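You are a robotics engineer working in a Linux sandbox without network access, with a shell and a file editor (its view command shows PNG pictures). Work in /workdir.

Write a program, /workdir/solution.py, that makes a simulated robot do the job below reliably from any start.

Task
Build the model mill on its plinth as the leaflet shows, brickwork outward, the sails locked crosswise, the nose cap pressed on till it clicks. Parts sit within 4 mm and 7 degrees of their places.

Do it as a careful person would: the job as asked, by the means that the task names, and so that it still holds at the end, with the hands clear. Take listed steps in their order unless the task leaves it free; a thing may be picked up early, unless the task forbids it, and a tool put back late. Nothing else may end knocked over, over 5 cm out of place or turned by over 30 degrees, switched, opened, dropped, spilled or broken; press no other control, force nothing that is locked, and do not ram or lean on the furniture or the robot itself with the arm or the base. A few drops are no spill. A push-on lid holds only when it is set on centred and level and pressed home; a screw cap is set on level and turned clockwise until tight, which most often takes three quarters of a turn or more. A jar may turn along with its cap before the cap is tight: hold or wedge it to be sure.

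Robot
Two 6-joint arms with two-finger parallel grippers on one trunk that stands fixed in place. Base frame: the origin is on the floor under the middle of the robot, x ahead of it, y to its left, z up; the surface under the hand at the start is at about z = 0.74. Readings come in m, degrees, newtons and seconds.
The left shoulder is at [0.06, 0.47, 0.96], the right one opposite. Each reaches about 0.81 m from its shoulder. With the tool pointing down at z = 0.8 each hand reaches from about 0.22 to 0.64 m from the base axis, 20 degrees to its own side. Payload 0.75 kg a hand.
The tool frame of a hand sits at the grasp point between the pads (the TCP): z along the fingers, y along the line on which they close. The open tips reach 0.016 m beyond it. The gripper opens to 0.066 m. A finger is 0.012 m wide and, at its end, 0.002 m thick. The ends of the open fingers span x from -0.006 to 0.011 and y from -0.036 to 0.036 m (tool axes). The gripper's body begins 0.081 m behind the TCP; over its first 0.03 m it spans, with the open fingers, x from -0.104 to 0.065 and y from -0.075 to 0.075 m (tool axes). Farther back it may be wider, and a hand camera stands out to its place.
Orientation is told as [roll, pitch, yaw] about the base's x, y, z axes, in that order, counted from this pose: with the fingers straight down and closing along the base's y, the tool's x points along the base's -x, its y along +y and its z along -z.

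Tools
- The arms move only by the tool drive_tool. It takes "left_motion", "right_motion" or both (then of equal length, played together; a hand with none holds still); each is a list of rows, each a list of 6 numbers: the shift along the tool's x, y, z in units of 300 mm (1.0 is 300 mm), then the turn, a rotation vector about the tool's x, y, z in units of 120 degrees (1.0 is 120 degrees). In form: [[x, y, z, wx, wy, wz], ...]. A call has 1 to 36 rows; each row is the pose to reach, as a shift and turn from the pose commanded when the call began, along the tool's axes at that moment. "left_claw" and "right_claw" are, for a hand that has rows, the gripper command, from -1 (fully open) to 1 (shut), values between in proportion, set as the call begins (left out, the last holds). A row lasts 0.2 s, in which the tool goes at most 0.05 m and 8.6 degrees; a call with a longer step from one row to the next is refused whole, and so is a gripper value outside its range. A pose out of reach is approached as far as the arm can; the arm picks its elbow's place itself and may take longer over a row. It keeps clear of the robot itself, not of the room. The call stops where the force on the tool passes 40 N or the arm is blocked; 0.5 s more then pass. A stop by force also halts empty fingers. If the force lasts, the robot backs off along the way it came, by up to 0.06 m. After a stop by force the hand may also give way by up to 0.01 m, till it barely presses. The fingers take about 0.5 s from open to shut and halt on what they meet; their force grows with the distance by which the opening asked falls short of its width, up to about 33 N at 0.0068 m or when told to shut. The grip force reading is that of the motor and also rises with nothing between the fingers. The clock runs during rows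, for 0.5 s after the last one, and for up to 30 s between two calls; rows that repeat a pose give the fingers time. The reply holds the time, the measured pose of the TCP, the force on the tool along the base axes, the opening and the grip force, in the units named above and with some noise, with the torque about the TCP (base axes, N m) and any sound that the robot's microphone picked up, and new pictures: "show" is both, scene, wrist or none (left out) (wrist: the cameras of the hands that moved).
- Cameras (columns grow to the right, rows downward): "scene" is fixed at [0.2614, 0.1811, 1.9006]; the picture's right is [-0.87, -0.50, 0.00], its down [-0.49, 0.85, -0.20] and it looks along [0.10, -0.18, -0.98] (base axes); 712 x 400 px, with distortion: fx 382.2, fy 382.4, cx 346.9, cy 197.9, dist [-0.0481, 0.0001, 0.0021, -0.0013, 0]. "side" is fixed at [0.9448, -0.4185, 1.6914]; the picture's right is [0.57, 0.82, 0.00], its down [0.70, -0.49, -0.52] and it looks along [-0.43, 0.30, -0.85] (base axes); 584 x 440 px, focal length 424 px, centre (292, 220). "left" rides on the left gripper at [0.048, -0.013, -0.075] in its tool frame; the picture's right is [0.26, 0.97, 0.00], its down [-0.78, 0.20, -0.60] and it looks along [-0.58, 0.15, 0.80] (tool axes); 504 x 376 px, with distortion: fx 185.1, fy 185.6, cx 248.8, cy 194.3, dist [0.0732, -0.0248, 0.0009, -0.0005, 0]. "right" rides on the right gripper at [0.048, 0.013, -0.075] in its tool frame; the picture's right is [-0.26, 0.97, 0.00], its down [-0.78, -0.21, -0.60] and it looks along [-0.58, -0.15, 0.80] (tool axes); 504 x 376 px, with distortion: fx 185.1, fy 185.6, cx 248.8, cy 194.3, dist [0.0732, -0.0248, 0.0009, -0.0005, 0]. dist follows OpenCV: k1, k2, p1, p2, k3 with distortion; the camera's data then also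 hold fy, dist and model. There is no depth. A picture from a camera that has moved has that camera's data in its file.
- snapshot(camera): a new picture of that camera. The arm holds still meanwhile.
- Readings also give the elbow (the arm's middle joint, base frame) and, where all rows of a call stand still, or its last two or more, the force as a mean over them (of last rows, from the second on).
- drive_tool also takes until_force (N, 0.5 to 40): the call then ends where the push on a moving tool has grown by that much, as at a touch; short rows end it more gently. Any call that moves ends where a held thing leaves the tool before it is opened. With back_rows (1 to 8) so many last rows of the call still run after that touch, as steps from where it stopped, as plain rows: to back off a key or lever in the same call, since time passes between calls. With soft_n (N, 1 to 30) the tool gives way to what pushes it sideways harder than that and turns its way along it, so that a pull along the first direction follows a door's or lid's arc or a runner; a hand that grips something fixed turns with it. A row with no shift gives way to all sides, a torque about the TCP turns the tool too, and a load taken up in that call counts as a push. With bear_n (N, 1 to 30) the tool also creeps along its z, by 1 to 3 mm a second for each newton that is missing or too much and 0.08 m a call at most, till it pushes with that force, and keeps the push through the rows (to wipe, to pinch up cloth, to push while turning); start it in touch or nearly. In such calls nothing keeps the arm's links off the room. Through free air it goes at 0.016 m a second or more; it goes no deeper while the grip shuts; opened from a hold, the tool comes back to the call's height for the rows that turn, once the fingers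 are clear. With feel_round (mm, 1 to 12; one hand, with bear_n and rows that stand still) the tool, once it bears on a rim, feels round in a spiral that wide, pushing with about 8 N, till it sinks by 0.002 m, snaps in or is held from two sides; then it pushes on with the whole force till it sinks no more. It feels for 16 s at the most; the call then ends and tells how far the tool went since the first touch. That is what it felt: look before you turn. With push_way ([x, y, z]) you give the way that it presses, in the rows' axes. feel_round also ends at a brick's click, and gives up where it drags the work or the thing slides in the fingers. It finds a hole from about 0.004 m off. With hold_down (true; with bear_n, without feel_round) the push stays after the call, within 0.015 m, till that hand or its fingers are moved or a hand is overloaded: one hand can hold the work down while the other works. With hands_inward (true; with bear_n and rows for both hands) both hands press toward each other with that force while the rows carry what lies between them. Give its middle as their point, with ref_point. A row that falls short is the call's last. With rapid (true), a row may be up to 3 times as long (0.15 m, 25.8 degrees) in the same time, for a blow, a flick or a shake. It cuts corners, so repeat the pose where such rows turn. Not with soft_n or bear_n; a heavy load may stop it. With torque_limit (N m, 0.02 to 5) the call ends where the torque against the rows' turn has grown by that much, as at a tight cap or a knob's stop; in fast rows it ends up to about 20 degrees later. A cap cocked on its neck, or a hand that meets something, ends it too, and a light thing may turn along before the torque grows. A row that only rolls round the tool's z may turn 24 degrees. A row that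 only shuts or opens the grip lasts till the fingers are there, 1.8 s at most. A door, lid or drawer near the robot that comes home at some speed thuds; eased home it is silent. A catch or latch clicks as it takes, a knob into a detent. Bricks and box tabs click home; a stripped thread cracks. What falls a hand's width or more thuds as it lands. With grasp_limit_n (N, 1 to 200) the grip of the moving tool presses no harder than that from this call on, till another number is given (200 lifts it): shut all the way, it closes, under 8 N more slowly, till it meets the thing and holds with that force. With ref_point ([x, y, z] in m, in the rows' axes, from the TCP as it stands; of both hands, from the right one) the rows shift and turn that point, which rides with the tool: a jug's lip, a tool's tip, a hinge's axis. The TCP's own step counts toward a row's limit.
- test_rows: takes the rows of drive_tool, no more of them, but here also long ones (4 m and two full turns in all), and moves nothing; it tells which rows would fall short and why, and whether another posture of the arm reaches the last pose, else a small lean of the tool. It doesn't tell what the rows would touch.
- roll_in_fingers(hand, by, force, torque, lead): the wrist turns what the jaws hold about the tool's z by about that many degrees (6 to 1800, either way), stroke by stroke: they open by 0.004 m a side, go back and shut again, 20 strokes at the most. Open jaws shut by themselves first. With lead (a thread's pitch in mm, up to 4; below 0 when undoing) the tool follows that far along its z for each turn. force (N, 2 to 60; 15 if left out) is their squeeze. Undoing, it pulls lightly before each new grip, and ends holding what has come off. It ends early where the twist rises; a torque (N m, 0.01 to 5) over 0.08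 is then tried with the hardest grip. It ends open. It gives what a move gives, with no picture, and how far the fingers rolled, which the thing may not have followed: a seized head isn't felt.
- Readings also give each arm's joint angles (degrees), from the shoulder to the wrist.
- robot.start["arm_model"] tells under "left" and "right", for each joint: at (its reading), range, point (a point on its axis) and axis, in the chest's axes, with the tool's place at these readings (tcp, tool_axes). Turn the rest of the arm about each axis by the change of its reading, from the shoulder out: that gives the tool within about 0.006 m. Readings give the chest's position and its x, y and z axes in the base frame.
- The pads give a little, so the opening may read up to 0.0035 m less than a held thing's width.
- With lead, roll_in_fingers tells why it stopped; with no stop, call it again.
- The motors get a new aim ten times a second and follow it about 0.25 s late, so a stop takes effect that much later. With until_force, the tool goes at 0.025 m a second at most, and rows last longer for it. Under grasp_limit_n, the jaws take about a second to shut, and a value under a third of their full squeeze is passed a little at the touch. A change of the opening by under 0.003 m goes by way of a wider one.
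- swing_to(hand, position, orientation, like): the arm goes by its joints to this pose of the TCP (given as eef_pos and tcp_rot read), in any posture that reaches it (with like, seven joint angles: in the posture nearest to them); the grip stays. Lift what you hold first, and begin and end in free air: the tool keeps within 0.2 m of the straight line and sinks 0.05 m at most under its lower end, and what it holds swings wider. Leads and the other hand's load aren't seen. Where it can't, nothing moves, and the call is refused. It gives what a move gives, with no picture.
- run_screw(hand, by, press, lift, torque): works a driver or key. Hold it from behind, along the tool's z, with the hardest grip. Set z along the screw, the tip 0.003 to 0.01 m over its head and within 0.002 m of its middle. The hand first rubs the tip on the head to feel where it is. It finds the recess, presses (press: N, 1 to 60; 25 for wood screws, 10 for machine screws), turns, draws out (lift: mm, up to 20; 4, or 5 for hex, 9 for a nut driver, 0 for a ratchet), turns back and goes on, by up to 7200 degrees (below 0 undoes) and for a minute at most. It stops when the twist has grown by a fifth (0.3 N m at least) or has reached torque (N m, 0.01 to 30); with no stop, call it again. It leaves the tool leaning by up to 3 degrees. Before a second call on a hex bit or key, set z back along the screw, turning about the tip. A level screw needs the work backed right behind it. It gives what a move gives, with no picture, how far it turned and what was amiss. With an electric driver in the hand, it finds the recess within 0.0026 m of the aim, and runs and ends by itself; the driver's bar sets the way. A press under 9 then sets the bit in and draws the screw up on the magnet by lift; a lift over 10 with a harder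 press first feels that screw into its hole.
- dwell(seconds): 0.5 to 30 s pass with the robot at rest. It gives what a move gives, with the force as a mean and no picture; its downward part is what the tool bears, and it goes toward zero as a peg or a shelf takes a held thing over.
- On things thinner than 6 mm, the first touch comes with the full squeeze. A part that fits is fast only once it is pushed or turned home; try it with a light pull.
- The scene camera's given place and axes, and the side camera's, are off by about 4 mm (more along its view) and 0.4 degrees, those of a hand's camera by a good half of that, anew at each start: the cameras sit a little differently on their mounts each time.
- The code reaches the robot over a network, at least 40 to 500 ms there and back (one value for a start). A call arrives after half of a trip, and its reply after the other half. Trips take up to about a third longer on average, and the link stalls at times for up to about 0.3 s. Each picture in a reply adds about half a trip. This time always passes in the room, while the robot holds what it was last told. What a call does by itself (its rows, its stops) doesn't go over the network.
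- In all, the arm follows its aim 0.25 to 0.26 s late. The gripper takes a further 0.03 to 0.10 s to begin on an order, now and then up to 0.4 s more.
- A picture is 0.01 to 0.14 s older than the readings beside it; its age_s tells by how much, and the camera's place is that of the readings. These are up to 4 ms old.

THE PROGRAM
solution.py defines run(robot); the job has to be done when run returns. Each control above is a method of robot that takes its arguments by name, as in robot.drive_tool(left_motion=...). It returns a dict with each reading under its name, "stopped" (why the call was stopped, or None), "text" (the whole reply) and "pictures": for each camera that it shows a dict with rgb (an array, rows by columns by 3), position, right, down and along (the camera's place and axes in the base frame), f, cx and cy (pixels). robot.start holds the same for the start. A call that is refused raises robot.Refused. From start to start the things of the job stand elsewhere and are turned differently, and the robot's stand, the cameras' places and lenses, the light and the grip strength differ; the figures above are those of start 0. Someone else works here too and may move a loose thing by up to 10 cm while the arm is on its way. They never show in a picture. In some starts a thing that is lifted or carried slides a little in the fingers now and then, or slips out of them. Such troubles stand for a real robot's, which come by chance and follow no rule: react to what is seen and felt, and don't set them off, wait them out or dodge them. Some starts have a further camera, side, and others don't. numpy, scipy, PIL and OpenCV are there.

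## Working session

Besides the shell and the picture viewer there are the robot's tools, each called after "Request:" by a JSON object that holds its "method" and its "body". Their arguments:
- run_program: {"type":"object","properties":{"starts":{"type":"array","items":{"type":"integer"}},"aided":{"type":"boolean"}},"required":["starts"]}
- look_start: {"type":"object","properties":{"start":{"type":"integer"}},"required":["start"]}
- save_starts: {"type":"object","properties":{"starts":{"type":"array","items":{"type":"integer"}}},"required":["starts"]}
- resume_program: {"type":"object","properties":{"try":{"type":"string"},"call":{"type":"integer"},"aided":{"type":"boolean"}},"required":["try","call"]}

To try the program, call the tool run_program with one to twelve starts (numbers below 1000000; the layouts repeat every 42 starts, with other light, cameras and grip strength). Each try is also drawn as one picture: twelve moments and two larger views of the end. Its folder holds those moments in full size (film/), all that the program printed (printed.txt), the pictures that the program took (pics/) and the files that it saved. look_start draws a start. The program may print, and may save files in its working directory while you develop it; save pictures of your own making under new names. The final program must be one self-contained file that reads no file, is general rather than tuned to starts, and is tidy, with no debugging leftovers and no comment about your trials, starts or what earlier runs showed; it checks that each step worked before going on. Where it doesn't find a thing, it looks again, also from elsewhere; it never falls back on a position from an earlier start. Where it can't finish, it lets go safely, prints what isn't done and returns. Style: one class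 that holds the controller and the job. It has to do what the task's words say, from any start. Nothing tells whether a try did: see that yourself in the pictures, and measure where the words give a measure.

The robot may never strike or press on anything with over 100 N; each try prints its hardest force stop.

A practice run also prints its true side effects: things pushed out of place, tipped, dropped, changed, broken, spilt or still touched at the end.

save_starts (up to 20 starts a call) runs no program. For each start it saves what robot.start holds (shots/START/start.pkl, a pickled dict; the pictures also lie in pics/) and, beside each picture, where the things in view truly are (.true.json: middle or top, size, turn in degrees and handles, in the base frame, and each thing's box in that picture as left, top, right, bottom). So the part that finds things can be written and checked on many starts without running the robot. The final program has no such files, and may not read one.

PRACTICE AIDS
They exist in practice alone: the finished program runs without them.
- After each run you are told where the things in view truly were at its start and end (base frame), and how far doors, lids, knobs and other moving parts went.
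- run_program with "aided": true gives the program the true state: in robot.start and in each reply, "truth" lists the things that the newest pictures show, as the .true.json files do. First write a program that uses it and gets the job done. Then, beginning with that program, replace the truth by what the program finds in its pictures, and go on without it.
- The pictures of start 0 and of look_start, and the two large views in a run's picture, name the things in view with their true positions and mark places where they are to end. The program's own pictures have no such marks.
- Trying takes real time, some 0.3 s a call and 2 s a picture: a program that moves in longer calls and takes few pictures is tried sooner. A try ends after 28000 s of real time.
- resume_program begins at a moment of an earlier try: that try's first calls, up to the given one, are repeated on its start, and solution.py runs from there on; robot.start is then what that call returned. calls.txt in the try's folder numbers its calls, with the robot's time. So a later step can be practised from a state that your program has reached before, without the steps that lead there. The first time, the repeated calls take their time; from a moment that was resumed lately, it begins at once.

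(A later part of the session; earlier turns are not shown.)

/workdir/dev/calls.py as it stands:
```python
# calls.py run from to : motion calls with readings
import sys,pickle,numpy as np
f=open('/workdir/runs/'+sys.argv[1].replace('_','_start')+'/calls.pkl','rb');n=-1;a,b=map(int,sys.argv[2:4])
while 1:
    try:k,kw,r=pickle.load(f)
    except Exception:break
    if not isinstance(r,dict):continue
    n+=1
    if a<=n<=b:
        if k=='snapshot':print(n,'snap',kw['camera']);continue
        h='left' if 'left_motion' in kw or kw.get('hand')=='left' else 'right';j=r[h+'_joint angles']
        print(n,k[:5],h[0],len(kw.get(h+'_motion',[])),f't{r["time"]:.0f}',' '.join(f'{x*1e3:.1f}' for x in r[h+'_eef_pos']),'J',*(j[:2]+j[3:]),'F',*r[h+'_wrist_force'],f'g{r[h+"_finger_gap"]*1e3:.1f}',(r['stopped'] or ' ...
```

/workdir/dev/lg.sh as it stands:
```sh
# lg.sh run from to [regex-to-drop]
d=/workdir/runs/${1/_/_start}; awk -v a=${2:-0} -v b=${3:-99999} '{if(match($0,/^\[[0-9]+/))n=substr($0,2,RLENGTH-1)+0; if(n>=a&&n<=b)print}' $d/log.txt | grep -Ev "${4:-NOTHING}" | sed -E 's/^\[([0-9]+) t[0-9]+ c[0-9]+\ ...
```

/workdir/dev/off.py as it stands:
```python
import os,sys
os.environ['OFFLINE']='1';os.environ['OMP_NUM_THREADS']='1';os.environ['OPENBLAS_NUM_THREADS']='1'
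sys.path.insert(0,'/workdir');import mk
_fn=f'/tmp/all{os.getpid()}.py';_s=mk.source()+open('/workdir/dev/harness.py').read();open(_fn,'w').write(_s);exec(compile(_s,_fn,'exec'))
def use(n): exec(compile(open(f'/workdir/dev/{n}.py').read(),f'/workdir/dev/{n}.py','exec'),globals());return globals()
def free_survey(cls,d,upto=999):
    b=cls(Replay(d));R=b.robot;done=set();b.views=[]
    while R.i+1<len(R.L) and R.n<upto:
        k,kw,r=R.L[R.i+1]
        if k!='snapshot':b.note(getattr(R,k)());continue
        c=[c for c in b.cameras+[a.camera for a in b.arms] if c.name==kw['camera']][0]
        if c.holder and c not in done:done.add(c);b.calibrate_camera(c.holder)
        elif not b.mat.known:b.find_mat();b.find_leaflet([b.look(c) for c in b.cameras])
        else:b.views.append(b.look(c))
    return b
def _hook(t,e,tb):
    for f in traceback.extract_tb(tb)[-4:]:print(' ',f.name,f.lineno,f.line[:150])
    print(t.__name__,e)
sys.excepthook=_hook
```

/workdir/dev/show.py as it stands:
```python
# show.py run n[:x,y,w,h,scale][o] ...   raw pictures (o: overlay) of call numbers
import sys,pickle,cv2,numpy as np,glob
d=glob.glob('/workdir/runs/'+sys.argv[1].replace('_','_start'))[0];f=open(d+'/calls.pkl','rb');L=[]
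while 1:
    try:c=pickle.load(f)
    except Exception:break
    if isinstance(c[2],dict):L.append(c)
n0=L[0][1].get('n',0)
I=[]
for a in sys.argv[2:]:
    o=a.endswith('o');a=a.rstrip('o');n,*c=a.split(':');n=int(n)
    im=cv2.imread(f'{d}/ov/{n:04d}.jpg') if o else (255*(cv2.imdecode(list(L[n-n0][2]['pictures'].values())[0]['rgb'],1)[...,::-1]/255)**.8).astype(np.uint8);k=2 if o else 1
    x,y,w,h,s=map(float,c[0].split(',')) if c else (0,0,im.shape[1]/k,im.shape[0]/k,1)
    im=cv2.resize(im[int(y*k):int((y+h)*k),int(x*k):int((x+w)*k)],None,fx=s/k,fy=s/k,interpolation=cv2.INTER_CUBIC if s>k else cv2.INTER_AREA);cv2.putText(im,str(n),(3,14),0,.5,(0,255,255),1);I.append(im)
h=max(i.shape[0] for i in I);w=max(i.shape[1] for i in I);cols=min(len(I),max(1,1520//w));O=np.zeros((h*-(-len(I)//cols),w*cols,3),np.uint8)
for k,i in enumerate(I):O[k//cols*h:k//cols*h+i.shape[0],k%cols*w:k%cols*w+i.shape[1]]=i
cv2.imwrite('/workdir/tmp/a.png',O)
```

```bash
cd /workdir; python3 dev/calls.py 020_6 191 198|grep drive; python3 dev/calls.py 020_6 206 213 | grep drive; python3 dev/calls.py 020_6 227 234 | grep drive; bash dev/lg.sh 020_7 150 232 'look' | cut -c1-120 | tail -22;  bash dev/lg.sh 020_7 380 416 'look' | cut -c1-120; for n in 0 1 4 5 8; do grep -A40 "take.*fantail" runs/020_start$n/log.txt | grep -E "take|took" | cut -c1-120 | head -4; done
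```

```text
192 drive r 3 t347 604.1 -17.6 791.9 J 33.9 64.9 45.6 40.6 33.8 104.5 F 8.5 6.1 -3.0 g16.7 
193 drive r 3 t349 603.1 -18.7 790.6 J 33.8 64.8 45.8 40.6 34.2 104.7 F 2.7 2.1 -0.4 g16.7 
194 drive r 1 t350 602.5 -18.4 791.2 J 33.8 64.8 45.7 40.5 34.5 104.6 F -6.1 -4.7 1.3 g4.6 
195 drive r 5 t352 598.8 -18.8 791.9 J 33.9 64.1 46.5 40.3 34.9 105.0 F 12.6 7.8 -4.5 g3.5 
196 drive r 3 t353 598.6 -18.8 792.0 J 33.9 64.1 46.5 40.2 35.0 104.7 F -5.8 -2.6 0.0 g3.5 
197 drive r 1 t355 597.7 -18.9 791.7 J 33.9 64.1 46.4 40.1 35.5 104.8 F -9.4 -7.2 0.9 g17.4 
198 drive r 7 t357 588.1 -43.6 814.9 J 32.4 55.8 58.6 44.6 33.2 98.5 F -3.7 -2.4 -1.5 g17.4 
207 drive r 3 t374 598.4 -16.9 792.3 J 31.8 63.5 55.8 79.0 31.0 -107.5 F 5.2 3.3 -2.3 g17.4 
208 drive r 3 t376 598.1 -18.3 790.4 J 31.8 63.5 56.0 78.7 30.8 -107.1 F 0.9 1.8 -1.3 g17.4 
209 drive r 1 t377 597.3 -17.7 790.6 J 31.8 63.5 56.0 78.7 31.1 -107.1 F -2.5 -2.3 0.1 g3.4 
210 drive r 5 t379 596.0 -19.5 791.8 J 31.8 62.9 56.7 77.3 31.1 -105.8 F 1.3 0.9 -3.1 g3.3 
211 drive r 3 t381 596.1 -19.8 792.1 J 31.8 62.9 56.5 76.6 31.2 -105.2 F -0.4 0.1 -0.6 g3.3 
212 drive r 1 t382 595.9 -19.3 793.2 J 31.7 62.9 56.4 76.4 31.5 -104.9 F -6.7 -4.2 1.4 g17.1 
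213 drive r 7 t384 584.9 -48.3 808.9 J 29.7 55.9 67.7 82.8 32.4 -113.6 F 3.1 2.2 -1.8 g17.1 
227 drive r 3 t416 602.3 -15.7 793.9 J 34.1 64.7 45.3 39.9 34.4 -74.6 F -3.1 -2.5 0.1 g17.1 
229 drive r 3 t418 600.9 -15.0 793.7 J 34.1 64.7 45.2 39.9 34.8 -74.4 F -7.4 -5.3 0.5 g17.1 
230 drive r 1 t420 601.5 -14.3 794.8 J 34.1 64.7 45.1 40.2 34.7 -74.6 F 0.5 -0.2 0.9 g4.2 
231 drive r 5 t421 598.2 -14.5 795.8 J 34.3 64.1 45.9 39.3 35.0 -73.7 F 5.2 3.9 -4.4 g3.5 
232 drive r 3 t423 598.2 -14.6 796.0 J 34.3 64.1 45.8 39.0 35.1 -73.7 F -6.4 -3.4 0.9 g3.5 
233 drive r 1 t424 597.2 -15.2 795.2 J 34.3 64.1 45.8 38.8 35.5 -73.8 F -9.2 -5.7 2.3 g16.4 
234 drive r 7 t427 587.3 -38.0 818.7 J 32.9 55.9 57.9 43.9 33.2 -80.1 F -3.2 -2.2 -0.2 g16.4 
168 lined [2.1 -1 15.3 -3 -1.5 0]
170 saw [.4 2.8 12.5 -3.3 -1.1 .2] read [1.2 3.2 12.8] base [-.7 .4 0 .1 0 0]
170 TRIAL E wall -.5 -.5
175 lined [1.4 -.1 13.9 -2.9 -1 -.1]
177 saw [.4 2.4 12.7 -3.4 -1.1 .4] read [1.2 3 13.1] base [-.7 .6 -.1 .2 0 0]
181 lined [1.8 -1 13.6 -3.1 -1.2 .3]
183 saw [.7 .7 12.5 -3.6 -.9 .1] read [1.5 1.1 12.8] base [-.7 .4 -.1 .2 0 0]
187 lined [1.4 0 14.9 -3 -1.2 .2]
189 saw [.5 .5 12.4 -3.3 -.8 .1] read [1.2 .7 12.6] base [-.7 .3 -.1 .2 0 0]
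195 lined [1.4 -1.3 13.6 -2.9 -1.2 -.2]
197 saw [.3 1.5 12.6 -3.3 -1 .1] read [1.3 1.8 12.8] base [-.4 .4 -.1 .1 0 -.1]
204 lined [1.5 -.7 15.1 -3.1 -1.2 0]
206 saw [.5 2.4 12.8 -3.2 -1.3 .4] read [1.2 2.8 13.2] base [-.6 .4 0 .2 .1 -.1]
214 lined [1.7 -1.1 16.3 -3.2 -1.3 .1]
216 saw [.5 .4 12.7 -3.4 -.8 .1] read [1.3 .7 13.1] base [-.6 .3 0 .1 0 -.1]
221 lined [1.5 .2 13.9 -2.9 -1.1 .4]
223 saw [.3 .1 12.6 -3.4 -.5 -.1] read [1.2 .4 13] base [-.7 .4 -.1 .2 0 -.1]
227 lined [1.8 .5 13.8 -2.8 -1.1 .2]
229 saw [.5 1.3 12.7 -3.3 -.6 .3] read [1.2 1.8 13.1] base [-.8 .4 -.1 .2 0 -.1]
229 TROUBLE the right window wall does not go in add/fit/fit/pass_gate/pass_gate
230 STEP right window wall
230 change pass [-95.8 18.6 165.1] up [-.2 1 -.3]
381 saw [-.5 -1.5 40.5 0 .5 -.3] read [-.3 -2.1 40.3] base [0 .3 .3 -.1 -.1 .1]
384 lined [.4 .3 14.9 2.7 -1.2 .2]
386 saw [.4 -1.2 10.5 3.2 -1.3 -.3] read [.7 -1.3 10.5] base [-.1 .3 .3 0 0 .1]
388 saw [-.3 -.1 8.3 .2 -.3 -.3] read [-.6 -.2 8.2] base [-.2 .2 .2 0 .1 .2]
388 TRIAL C wall 1.5 3.7
392 lined [.8 -.2 15 3.1 -1.4 -.1]
394 saw [.4 -1.2 11.2 3 -1.5 -.5] read [.3 -1.4 11] base [-.1 .3 .2 .1 .1 .2]
396 saw [.2 -.4 4.6 0 -.2 -.2] read [.4 -.3 4.9] base [-.1 -.1 .3 0 0 .1]
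396 TRIAL E wall .8 7.4
403 lined [.8 -1.4 15.2 -.1 -1.3 -.3]
405 saw [.4 -.4 10.1 .2 -1.5 -.8] read [1.4 -.4 10.3] base [0 -.1 .3 0 0 .4]
407 saw [-.3 -.2 5.2 0 -.3 -.2] read [-.2 -.2 5.2] base [-.1 .1 .3 .1 0 0]
407 TRIAL F wall 1.9 6.8
409 home [.3 .2 .8 -.1 -.1 -.1] base [0 -.1 .3 0 0 0]
414 left [-.3 3 2.1 6.4 .6 .8] base [.2 -.1 .2 0 0 .2]
414 TROUBLE the door wall does not sit in its place add/fit/fit
414 STEP door wall
[241 t518 c66]  take right fantail cost 0.5 w 4 slant 0 at [0.0 -0.0 24.0] dir [0.7 -0.0 -0.7]
[258 t551 c67]  took gap 2.9 2.9 [1.2 0.1 -0.9 -0.4 3.3 0.2]
[275 t586 c69]  take left roof cost 1.2 w 46 slant 0 at [0.0 0.0 5.0] dir [-0.7 0.0 -0.7]
[293 t620 c71]  took gap 44.7 44.7 [-0.4 -0.6 -0.6 0.2 -0.0 0.0]
[5 t9 c6]  take left fantail cost 16.6 w 37 slant 9 at [-0.5 -1.4 17.5] dir [-0.2 -0.5 -0.9]
[23 t36 c7]  took gap 36.5 36.3 [1.3 0.4 1.3 -2.3 2.8 1.3]
[35 t67 c16]  take left deck cost 0.0 w 24 slant 0 at [0.0 0.0 7.5] dir [0.0 0.0 -1.0]
[47 t83 c16]  took gap 23.0 23.0 [-0.4 -0.0 -0.6 0.1 -0.1 0.1]
[226 t422 c35]  take right fantail cost 0.6 w 4 slant 0 at [0.0 0.0 24.0] dir [0.7 -0.0 -0.7]
[242 t451 c36]  took gap 2.9 2.9 [1.4 -0.3 1.7 0.2 -0.8 0.6]
[264 t494 c40]  take left roof cost 1.1 w 46 slant 0 at [0.0 0.0 5.0] dir [-0.5 0.0 -0.9]
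[282 t524 c41]  took gap 44.7 44.7 [-2.4 -0.2 1.8 -0.3 0.0 -0.5]
[202 t317 c32]  take right fantail cost 0.5 w 4 slant 0 at [0.0 -0.0 24.0] dir [0.7 -0.0 -0.7]
[216 t338 c33]  took gap 3.1 3.1 [-0.7 -0.1 -0.7 -0.1 1.8 0.4]
[236 t372 c38]  take right roof cost 1.9 w 54 slant 0 at [-0.0 -12.0 15.0] dir [0.0 0.5 -0.9]
[249 t395 c39]  took gap 53.0 53.0 [-2.0 -0.3 -0.1 -0.1 -1.8 0.4]grep: runs/020_start0/log.txt: No such file or directory
```

```bash
cd /workdir; bash dev/lg.sh 020_7 409 424 | cut -c1-140; python3 dev/calls.py 020_7 408 414 | grep drive; grep -B1 -A1 "fit door" runs/020_start7/log.txt | cut -c1-140 | head -4; grep "take.*door w" runs/020_start7/log.txt | cut -c1-140; python3 dev/show.py 020_7 409o 413o 414o; cat tmp/fake.py tmp/fk.sh
```

```text
409 look r plin:.76 doorwall:.87
409 home [.3 .2 .8 -.1 -.1 -.1] base [0 -.1 .3 0 0 0]
413 look l plin:.77 doorwall:.72
414 look r plin:.74 doorwall:.92
414 left [-.3 3 2.1 6.4 .6 .8] base [.2 -.1 .2 0 0 .2]
414 TROUBLE the door wall does not sit in its place add/fit/fit
414 STEP door wall
416 look l
418 look l
418 look l doorwall:.84
418 look l doorwall:.84
418 inspect door wall .83 [-.1 -2 -.1 -2.6 .1 .4] at [-29.2 0 35.7] up [0 0 1]
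418 take right door wall cost 1.5 w 6 slant 0 at [0 0 41] dir [-.5 0 -.9]
408 drive l 5 t625 494.7 14.8 820.4 J 43.0 62.4 34.0 11.1 73.2 -48.5 F -6.9 5.8 -0.3 g4.9 
410 drive l 3 t627 494.7 14.7 823.9 J 43.0 62.4 33.1 11.0 74.1 -48.5 F -11.4 10.9 -0.7 g4.9 
411 drive l 1 t629 494.7 14.7 823.8 J 43.0 62.5 33.1 11.1 74.1 -48.5 F 4.8 -5.2 0.8 g18.8 
412 drive l 7 t631 494.3 24.1 851.9 J 42.3 58.7 35.2 11.1 76.2 -48.6 F 1.7 -2.6 -1.7 g18.8 
[349 t533 c43]  took gap 4.9 4.9 [-0.3 0.1 -0.3 -0.3 -0.7 0.1]
[349 t533 c43]  fit door wall left [-43.0 61.5 35.8 -11.1 71.8 48.8]
[353 t549 c44]   look r mat:.75 plin:.77 doorwall:.76
--
[337 t517 c42]  take left door wall cost 4.7 w 6 slant 0 at [-21.0 0.0 41.0] dir [0.3 0.0 -1.0]
[418 t639 c56]  take right door wall cost 1.5 w 6 slant 0 at [0.0 0.0 41.0] dir [-0.5 0.0 -0.9]
import sys;sys.path.insert(0,'/workdir/dev');sys.path.insert(0,'/workdir/tmp')
import off
from off import *
from lay import Still
Still.Refused=type('R',(Exception,),{})
class Fake(MillBuilder):
    out=None
    def report(s,*a):pass
    def follow(s,arm,P,*k):
        if not np.isfinite(P).all():raise Trouble('reach')
        s.note_pose(arm,joint_frames(arm.shoulder,np.array(P[-1]))[-1]);return {'text':'click'}
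    def set_gap(s,arm,g): arm.gap=g if g>arm.width else arm.width-MM
    def regain_aim(s,a):pass
    def snapshot(s,c):return Record(pose=s.where(c),scores={})
    def study(s,v,*f,**k):v.scores={t:.9 for t in f};return v
    def study_again(s,*a):pass
    def judge(s,t,g,*a):s.j=getattr(s,'j',0)+1e-7;return .9+s.j,g
    def identify(s,*a):return 0,None
    def press_home(s,w):s.glide(w.arm,s.seating(w,0));s.out+=[f'nowatch {short(w.step)}']*(len(w.cameras)<2)
    def squeeze(s,*a):return {'text':'click'}
    def recover(s,t):s.out.append('!'+str(t).replace('the ','')+'<'+'/'.join(f.name for f in traceback.extract_tb(t.__traceback__)[3:])+'>'*('way' in str(t)) if 'way' in str(t) else '!'+str(t)[:8]);sys.stdout=None;super().recover(t);sys.stdout=sys.__stdout__
    def search(s,t):raise Trouble('lost')
    def take(s,arm,t,g):
        if not t.holder and (s.plan_cost[0]>6 or abs(g[2])>.2):s.out.append(f'{short(t)}:{arm.name[0]}{s.plan_cost[0]:.0f}'+(f'sk{g[2]/DEG:.0f}' if g[2] else '')+f'w{g[1]*1e3:.0f}')
        super().take(arm,t,g)
    def change_grasp(s,t,f,tk):s.out.append('PASS' if tk else 'LAY');super().change_grasp(t,f,tk)
    def park(s,t):s.out.append('PARK');super().park(t)
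def make(n):
    b=Fake(Still(0));load_state(b,f'tmp/{n}.pkl');b.out=[]
    for st,t in zip(b.steps,b.parts):t.moves_left=3*(st.base!='plinth' and len(st.holders)<4);t.doubts=0
    for t in b.parts+[b.mat,b.plinth,b.leaflet,b.jaws]:t.base=None;t.freedom=1
    for a in b.arms:a.home=np.array([-25*a.side,-27,122,0,75,0])*DEG
    for a in b.arms:a.way_back=None;a.width=0;b.follow(a,[a.home])
    return b
if __name__=='__main__':
  for n in sys.argv[1:]:
    b=make(n);t0=time.time()
    for st in b.steps:
        C=[t for t in b.loose_parts(st) if t.known]
        if not C or not b.attempt(lambda:b.add(st),2):
            t=b.arms[0].load or b.arms[1].load
            if t:b.hand_to(t,None);t.known=False
            if not t or t.model is not st.model:t=b.loose_parts(st)[0]
            b.put(t,b.seat(st),spread(0,0));b.built[st.name]=t;b.out+=['FAIL '+short(st)]*bool(C)
    print(n,b.mat.value[:2,3],' '.join(b.out),f'{time.time()-t0:.0f}s',flush=True)
cd /workdir; A=("$@"); H=$(( (${#A[@]}+1)/2 ))
(timeout 570 python3 tmp/fake.py ${A[@]:0:$H} > tmp/o1 2>&1 & timeout 570 python3 tmp/fake.py ${A[@]:$H} > tmp/o2 2>&1; wait); cat tmp/o1 tmp/o2
```

View /workdir/tmp/a.png

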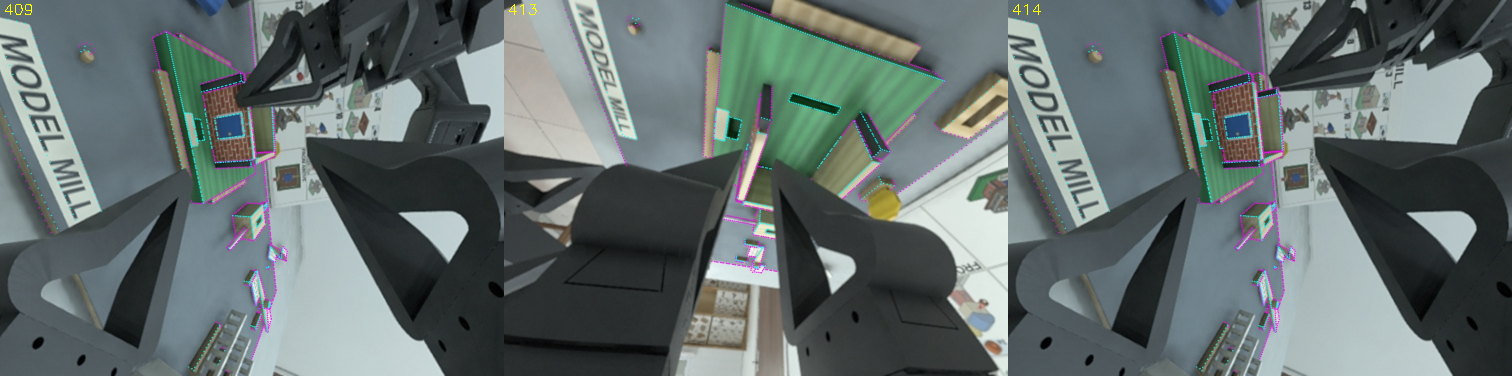

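```bash
cd /workdir; wc -l src/*.py; cat src/i_job.py
```

```text
   299 src/a_geometry.py
   187 src/b_models.py
   217 src/c_pictures.py
   206 src/d_arm.py
   271 src/e_estimate.py
   216 src/f_motion.py
   233 src/g_search.py
   149 src/h_plan.py
   392 src/i_job.py
     4 src/z_end.py
  2174 total
    # ------------------------------------------------------------ handling

    def relabel(self, thing, likeness):
        """Takes a like-looking turn of the thing for its pose."""
        self.redefine(thing, thing.value @ likeness, adjoint(inverse(likeness)) @ self.rates(thing))

    def make_room(self, arm, tools):
        """Sends the other arm home if it is near where this one is to work; gives the balls of that space."""
        other = self.other(arm)
        space = self.arm_balls(arm, self.postures(arm, np.array(tools)), WIDEST, self.load_balls(arm)).reshape(-1, 4)
        if not least_gap(self.arm_balls(other, other.joints, other.gap), space) > 20 * MM:
            self.go_home(other)
        return space

    def inspect(self, thing):
        """Looks at a loose part from two sides and works out anew how it lies."""
        spot, views, seen_from = self.middle(thing), [], np.zeros(3)
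        distances = np.array([0.06, 0.1, 0.15]) + thing.model.radius
        for arm in sorted(self.arms * 2, key=lambda arm: np.linalg.norm(arm.shoulder - spot)):
            if len(views) < 2 and self.face(arm, spot, distances, lambda ways: 8 * (ways[:, 2] - 0.75) ** 2 + 6 * (ways @ seen_from) ** 2):
                views.append(self.look(arm.camera))
                seen_from = unit(views[-1].pose[:3, 3] - spot)
        if views:
            score, frame = max(self.judge(thing, thing.value, spread(2, 4), views), self.identify(thing, spot, views), key=lambda choice: choice[0])
            self.inspected = score, views, thing.value  # DEV
            if score < SURE - 0.05:
                thing.known = False
                thing.false_spots.append(spot)
                raise Trouble(f"the {thing.name} is not where it was seen")
            self.put(thing, frame, spread(1.5, 2))
            self.study_again(views, thing)

    def close_on(self, arm, thing, tool, width, gap=0):
        """Brings the open hand onto a thing, guided by its camera, and closes it."""
        def goal(back):
            return self.where(thing) @ tool @ pose(-Z * back)

        arm.width = width
        self.set_gap(arm, opening(width))
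        self.travel(arm, self.postures(arm, goal(STANDOFF)))
        arm.way_back, planned = arm.tool, goal(0)
        for back, within in ((STANDOFF / 2, 2 * MM), (0, 2 * MM), (0, 1.2 * MM)):
            score = self.look(arm.camera, thing).scores.get(thing, 1)
            if back and score < SURE - 0.05 or apart(planned, goal(0))[0] > 8 * MM:
                thing.doubts += 1
                raise Trouble(f"the {thing.name} is not where the hand is")
            self.settle(arm, goal(back), within)
        self.set_gap(arm, gap)
        self.gripped = arm.gap  # DEV
        if not max(width - 5 * MM, EMPTY_GAP) < arm.gap < width + 8 * MM:
            thing.doubts += 1
            raise Trouble(f"the fingers missed the {thing.name}")

    def take(self, arm, thing, grasp):
        """Takes a thing from where it lies, or from the other hand."""
        tool, width, slant = grasp
        giver, way_out = thing.holder, self.way_out(thing)
        if not giver:
            self.make_room(arm, [thing.value @ tool @ pose(-Z * back) for back in (0, STANDOFF)])
        self.close_on(arm, thing, tool, width)
        self.hand_to(thing, arm)
        arm.way_back = None
        if giver:
            self.let_go(giver)
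        else:
            self.draw_out(arm, way_out)
        self.take_stock(arm, slant)

    def draw_out(self, arm, way):
        """Frees the held thing; if it does not follow a light pull, it is let go again."""
        start, thing = arm.tool, arm.load
        for length in (12 * MM, 20 * MM) if self.in_holder(thing) else ():
            self.glide(arm, shifted(start, unit(way) * length), 5 * MM)
            risen = (arm.tool - start)[:3, 3] @ unit(way)
            if risen < length - 9 * MM:
                self.let_go(arm)
                raise Trouble(f"the {thing.name} sticks in its holder")
            if risen > length - 2 * MM:
                break
        self.glide(arm, shifted(start, way), 6 * MM)
        self.unsettle_mat(0.7)

    def take_stock(self, arm, slant):
        """Finds how the thing sits in the fingers, which centre it and may have turned it square."""
        thing, view = arm.load, self.snapshot(arm.camera)
        self.unsettle(thing, spread(1.2, np.array([2 + abs(slant) / DEG / 4, 3, 2])) / SLIDING)
        if slant:
            squared = pose(PINCH - Z * arm.width * abs(np.sin(slant)) / 2)
            guesses = [squared @ pose(turn=X * slant * share) @ inverse(squared) @ thing.value for share in (0, 0.5, 1)]
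            thing.value = max(guesses, key=lambda guess: self.judge(thing, arm.tool @ guess, spread(1.5, 3), [view])[0])
        self.study(view, thing)

    def let_go(self, arm):
        """Eases off, opens the fingers and draws the hand back."""
        self.follow(arm, [arm.joints])
        if arm.load:
            self.hand_to(arm.load, None)
        arm.way_back = arm.tool @ pose(-Z * STANDOFF)
        self.back_off(arm)

    def back_off(self, arm):
        """Goes back the way the hand came, as far as that is within reach."""
        if not arm.load:
            self.set_gap(arm, opening(arm.width))
        twist, arm.way_back = twist_between(arm.tool, arm.way_back), None
        postures = self.postures(arm, np.array([nudged(arm.tool, twist * share) for share in np.linspace(0, 1, 6)[1:]]))
        self.follow(arm, [*postures[np.isfinite(postures).all(1)]] or [arm.joints])

    def look_on(self, arm, point, thing, space=None):
        """Turns the camera of a free hand on the broad side of what the other hand holds, or is about to seat."""
        frame = self.where(thing)
        threading = thing.model.entry and abs(frame[2, 2]) < 0.3 and space is not None

        def dislike(ways):
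            if threading:
                return 8 * (ways[:, 2] - 0.3) ** 2 + 10 * (ways @ frame[:3, 2] + 0.45) ** 2
            return 8 * (ways[:, 2] - 0.4) ** 2 - 4 * np.abs(ways @ thing.holder.tool[:3, 1])

        self.set_gap(arm, WIDEST)
        return self.face(arm, point, np.array([0.07, 0.1, 0.15]) + min(thing.model.radius, 50 * MM), dislike, space)

    def change_grasp(self, thing, frame, taking):
        """Hands the thing over at the given pose, or else lays it down there."""
        arm = thing.holder
        goal = frame @ inverse(thing.value)
        self.go_home(self.other(arm))
        self.travel(arm, self.postures(arm, goal if taking else shifted(goal, Z * LIFT)))
        self.look(arm.camera, thing)
        if taking:
            if self.look_on(self.other(arm), self.middle(thing), thing):
                self.unsettle(thing, SLACKS[1])
                self.look(self.other(arm).camera, thing)
            self.take(self.other(arm), thing, taking)
        else:
            arm.way_back = arm.tool
            self.glide(arm, frame @ inverse(thing.value), 6 * MM)
            self.let_go(arm)
            self.put(thing, come_to_rest(thing.model, frame, lambda points: self.ground(points, thing)), spread(3, 5))

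    def in_holder(self, thing):
        return any(np.linalg.norm(carry(self.mat.value @ holder, thing.model.centre) - self.middle(thing)) < 5 * MM for holder in thing.holders)

    def loose_parts(self, step):
        return [thing for thing in self.parts if thing.model is step.model and thing not in self.built.values()]

    def pick_up(self, step, parking=False):
        things = self.loose_parts(step)
        if not any(thing.known for thing in things):
            self.search(things[0])
        things = [thing for thing in things if thing.known]
        for thing in things:
            if thing.doubts or not self.in_holder(thing):
                self.inspect(thing)
        thing, arm, grasp = self.choose_pick(step, things, parking)
        self.take(arm, thing, grasp)
        return thing

    def fetch(self, step):
        """Gets the step's part into a hand that can seat it."""
        for _ in range(8):
            thing = self.arms[0].load or self.arms[1].load or self.pick_up(step)
            arm = thing.holder
            costs = self.seating_costs(arm, step, thing, inverse(thing.value)[None], arm.width)
            change = self.choose_change(step, thing) if costs.min() > PASSING + 2 else (np.inf,)
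            if change[0] + 1 < costs.min():
                self.change_grasp(thing, *change[1:])
            elif np.isfinite(costs.min()):
                self.relabel(thing, inverse(step.model.likenesses[costs.argmin()]))
                return thing
        raise Trouble(f"the {step.name} cannot be seated as it is held")

    def park(self, thing):
        """Lays a held part down where it can be had when its turn comes."""
        step = self.steps[self.parts.index(thing)]
        with self.with_mill_before(step):
            _, frame, _ = self.choose_change(step, thing, parking=True)
        if frame is None:
            raise Trouble(f"there is no room for the {thing.name}")
        self.change_grasp(thing, frame, None)

    def look_ahead(self, step):
        """Checks on the loose parts that the pictures cast doubt on, and moves those that the mill would hem in."""
        for arm in self.arms:
            if arm.load and arm.load.model is step.model:
                return
            if arm.load:
                self.park(arm.load)
        for later, thing in zip(self.steps, self.parts):
            if thing.known and thing not in self.built.values() and thing.doubts > 2:
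                with contextlib.suppress(Trouble):
                    self.inspect(thing)
                if not thing.known:
                    self.search(thing)
            if thing.known and thing.moves_left and self.steps.index(later) > self.steps.index(step):
                if not self.gets_hemmed_in(later, thing):
                    thing.moves_left = 0
                elif self.cheapest_pick([thing], self.costs_to_go(later, thing, 3, parking=True))[1]:
                    thing.moves_left -= 1
                    self.park(self.pick_up(later, parking=True))

    # ------------------------------------------------------------ the job

    def on_shaft(self, step):
        return self.seat(step)[2, 2] < 0.5

    def misfit(self, step, thing):
        """The twist from the seat to the part; a turn about the shaft counts for the light sail alone."""
        seat, frame = self.seat(step), self.where(thing)
        if self.on_shaft(step) and step.name != "light sail":
            frame = pose(frame[:3, 3], turn_onto(seat[:3, 2], frame[:3, 2]) @ seat[:3, :3])
        return twist_between(seat, frame)

    @staticmethod
    def seating(work, height, lean=np.eye(4)):
        """The tool's pose that holds the part so far before its seat, where that was while nothing touched it."""
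        return work.seat @ pose(Z * height) @ lean @ inverse(work.thing.value)

    def watch(self, work, cameras, touched=1.0):
        """Looks at the part and at what it is to sit on, which may have been rocked; tells whether it was seen."""
        bases = [self.built[work.step.base]] + [self.built["dark sail"] for _ in range(work.step.name == "light sail")]
        for part in self.built.values():
            self.unsettle(part, spread(0.25, 0.35) * touched * (1 + 3 * (part.freedom is THREADED)))
        self.unsettle(work.thing, spread(0.5, 1.2))
        return max(self.look(camera, *bases, work.thing).scores.get(work.thing, 0) for camera in cameras) > SURE

    def rub(self, work, gate, depth, toward, vigour):
        """Presses the part lightly on the rim and circles, drifting toward its low corner, so that it slips in."""
        shares = np.linspace(0, 1, 1 + int(18 * vigour))[1:]
        ways = rotation(np.outer(np.arange(len(shares)) + self.random.uniform(0, 6), Z))[:, :, 0]
        shifts = (ways * 1.5 + np.outer(2 * shares - 1, toward)) * vigour * MM
        shifts[0, 2] = 2.5 * MM
        tools = [self.seating(work, gate.height - depth, pose(shift) @ self.leaning(gate, toward)) for shift in shifts]
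        self.follow(work.arm, self.postures(work.arm, np.array(tools)), 0.5 * vigour * ways @ work.seat[:3, :3].T)

    @staticmethod
    def leaning(gate, toward):
        return pose(Z * gate.level, np.cross(Z, np.r_[gate.lean, 0] * toward)) @ pose(-Z * gate.level)

    def line_up(self, work, gate, lean):
        """Holds the part just before the gate, after a look at it there."""
        self.settle(work.arm, self.seating(work, gate.height + 5 * MM, lean), 2.5 * MM)
        self.watch(work, work.cameras)
        if gate.height == work.thing.model.entry:
            work.seat = self.seat(work.step)
        self.settle(work.arm, self.seating(work, gate.height + 2.5 * MM, lean), 0.8 * MM, work.seat[:3, 2])
        self.report("lined", work)  # DEV

    def sunk(self, work, gate):
        """How far the part is seen to have gone through the gate."""
        self.watch(work, work.cameras[-1:] if not self.on_shaft(work.step) else work.cameras, 2)
        self.report("saw", work)  # DEV
        misfit = self.misfit(work.step, work.thing)
        return (gate.height - misfit[2]) * (np.linalg.norm(misfit[:2]) < 3.5 * MM)

    def pass_gate(self, work, gate):
        """Lines the part up and tries it lightly, again and again until it goes in."""
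        toward = np.sign(carry(inverse(work.seat), work.arm.shoulder)) * np.r_[gate.lean > 0, 0]
        for attempt in range(8):
            aside = np.r_[self.random.normal(0, 0.1 * MM * attempt, 2), 0]
            self.line_up(work, gate, pose(aside - toward * MM) @ self.leaning(gate, toward))
            for push, depth in enumerate(np.array([3.5, 5.5, 7.5]) * MM):
                if gate.lean.any() or attempt and not self.on_shaft(work.step):
                    self.rub(work, gate, depth, toward * (push == 0), 0.4 if push else 1)
                else:
                    self.glide(work.arm, self.seating(work, gate.height - depth - MM, pose(aside)), 3 * MM)
                self.report("pushed", work)  # DEV
                sunk = self.sunk(work, gate)
                if sunk > 3.5 * MM and (self.on_shaft(work.step) or abs(self.misfit(work.step, work.thing)[4]) < 3 * DEG):
                    return
                if sunk < (0.8 + push) * MM:
                    break
        raise Trouble(f"the {work.step.name} does not go in")

    def press_home(self, work):
        """Slides the part on, stretch by stretch, easing off whenever the mill comes along."""
        arm, stalls = work.arm, 0
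        height = self.misfit(work.step, work.thing)[2]
        while stalls < 4:
            self.glide(arm, self.seating(work, max(height - 14 * MM / (1 + stalls), -(2 + stalls) * MM)), 3 * MM)
            self.watch(work, work.cameras[-1:], 2)
            self.report("home", work)  # DEV
            height, before = self.misfit(work.step, work.thing)[2], height
            if height < 2 * MM:
                return
            if height > before - 3 * MM:
                stalls += 1
                self.settle(arm, self.seating(work, height + MM), MM)

    def squeeze(self, arms, postures, forces, before):
        """Builds up a push with both hands at once; gives the reply."""
        motions = {}
        for arm, posture, force, start in zip(arms, postures, forces, before):
            frames = joint_frames(0, posture)
            way = np.tanh(force @ frames[-1][:3, :3] @ tool_rates(frames)[:3] / 0.15) * bool(arm.load)
            aims = [self.aim_for(arm, posture, way * share, start + (force - start) * share) for share in (0.3, 0.6, 0.9, 1, 1, 1)]
            motions[f"{arm.name}_motion"] = [(twist_between(arm.commanded, aim) / spread(300, 120)).tolist() for aim in aims]
            arm.commanded = aims[-1]
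        reply = self.robot.drive_tool(**motions)
        self.note(reply)
        if reply["stopped"]:
            for arm in arms:
                arm.commanded, arm.lost_aim = arm.reading, True
            raise Trouble(f"the hands were stopped: {reply['stopped']}")
        return reply

    def brace(self, arm):
        """Takes hold of the head by its tail and fantail."""
        head, other = self.built["head"], self.other(arm)
        ways = rotation(np.outer(np.arange(0, 360, 10) * DEG, Z)) @ X
        tools = np.vstack([frames_of(TAIL_GRIP, Z * side, ways) for side in (1, -1)]) @ pose(-PINCH)
        slants = np.array([0, -9, 9, -18, 18]) * DEG
        tools = np.array([makeshift(tools, TAIL_HEIGHT, slant, 0) for slant in slants])
        costs = self.reach_costs(arm, head, head.value @ tools, TAIL_HEIGHT, 0 * Z) + (slants[:, None] / (12 * DEG)) ** 2
        fine = np.isfinite(costs)
        if fine.any():
            balls = self.arm_balls(arm, self.postures(arm, head.value @ tools[fine]), WIDEST)
            costs[fine] += 99 * (least_gap(balls, self.arm_balls(other, other.joints, other.gap)) < 10 * MM)
        if not costs.min() < 99:
            raise Trouble("the head cannot be held")
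        self.close_on(arm, head, tools.reshape(-1, 4, 4)[costs.argmin()], TAIL_HEIGHT, TAIL_HEIGHT - 5 * MM)

    def click(self, work):
        """Presses the cap on, harder and harder until it clicks, while the other hand takes up the push."""
        arms, axis = [work.arm, self.other(work.arm)], work.seat[:3, 2]
        self.settle(work.arm, self.seating(work, self.misfit(work.step, work.thing)[2]), MM)
        self.brace(arms[1])
        postures, forces = [arm.joints for arm in arms], np.zeros((2, 3))
        for push in (2, 4, 6, 8, 11, 14, 17, 21, 25):
            forces, before = np.outer((-push, push), axis), forces
            clicked = "click" in self.squeeze(arms, postures, forces, before)["text"]
            self.report(f"squeeze {push}", work)  # DEV
            if clicked or apart(work.arm.tool, self.seating(work, 0))[0] > 9 * MM:
                break
        self.squeeze(arms, postures, 0 * forces, forces)
        self.let_go(arms[1])
        return clicked

    def fit(self, step, thing):
        """Seats a held part while the other hand's camera looks on from the side."""
        arm, watcher, model = thing.holder, self.other(thing.holder), thing.model
        work = Record(step=step, thing=thing, arm=arm, seat=self.seat(step), cameras=[arm.camera])
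        hover, home = (self.seating(work, height) for height in (model.entry + HOVER, 0))
        space = self.make_room(arm, [hover, home, home @ pose(-Z * STANDOFF)])
        self.travel(arm, self.postures(arm, hover))
        arm.way_back = arm.tool
        if self.look_on(watcher, carry(work.seat, Z * model.entry), thing, space):
            work.cameras.append(watcher.camera)
        self.unsettle(thing, SLACKS[1] / 2)
        self.watch(work, work.cameras[::-1])
        work.seat = self.seat(step)
        for gate in model.gates:
            self.pass_gate(work, gate)
        self.press_home(work)
        if step is self.steps[-1]:
            self.clicked = self.click(work)
        self.let_go(arm)
        self.unsettle(thing, spread(1, 1 + 2 * self.on_shaft(step)))
        seen = self.watch(work, work.cameras, 2)
        self.report("left", work)  # DEV
        if not seen or np.linalg.norm((self.misfit(step, thing) / spread(3.5, 7)).reshape(2, 3), axis=1).max() > 1:
            raise Trouble(f"the {step.name} does not sit in its place")
        self.built[step.name], thing.base, thing.freedom = thing, self.built[step.base], THREADED if self.on_shaft(step) else 1

    def recover(self, trouble):
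        """Draws the hands back from whatever they were at, an empty one first."""
        print(f"Trying again, as {trouble}.")
        self.unsettle_mat(3)
        for arm in sorted(self.arms, key=lambda arm: bool(arm.load)):
            with contextlib.suppress(Trouble):
                if arm.way_back is not None:
                    self.back_off(arm)

    def attempt(self, action, tries):
        for self.failures in range(tries):
            try:
                action()
                return True
            except (Trouble, self.robot.Refused) as trouble:
                self.recover(trouble)
        return False

    def add(self, step):
        self.look_ahead(step)
        self.fit(step, self.fetch(step))

    def build(self):
        if self.attempt(self.survey, 3):
            for step in self.steps:
                if not self.attempt(lambda: self.add(step), 10):
                    break
        for arm in self.arms:
            self.attempt(lambda: self.go_home(arm), 3)
```

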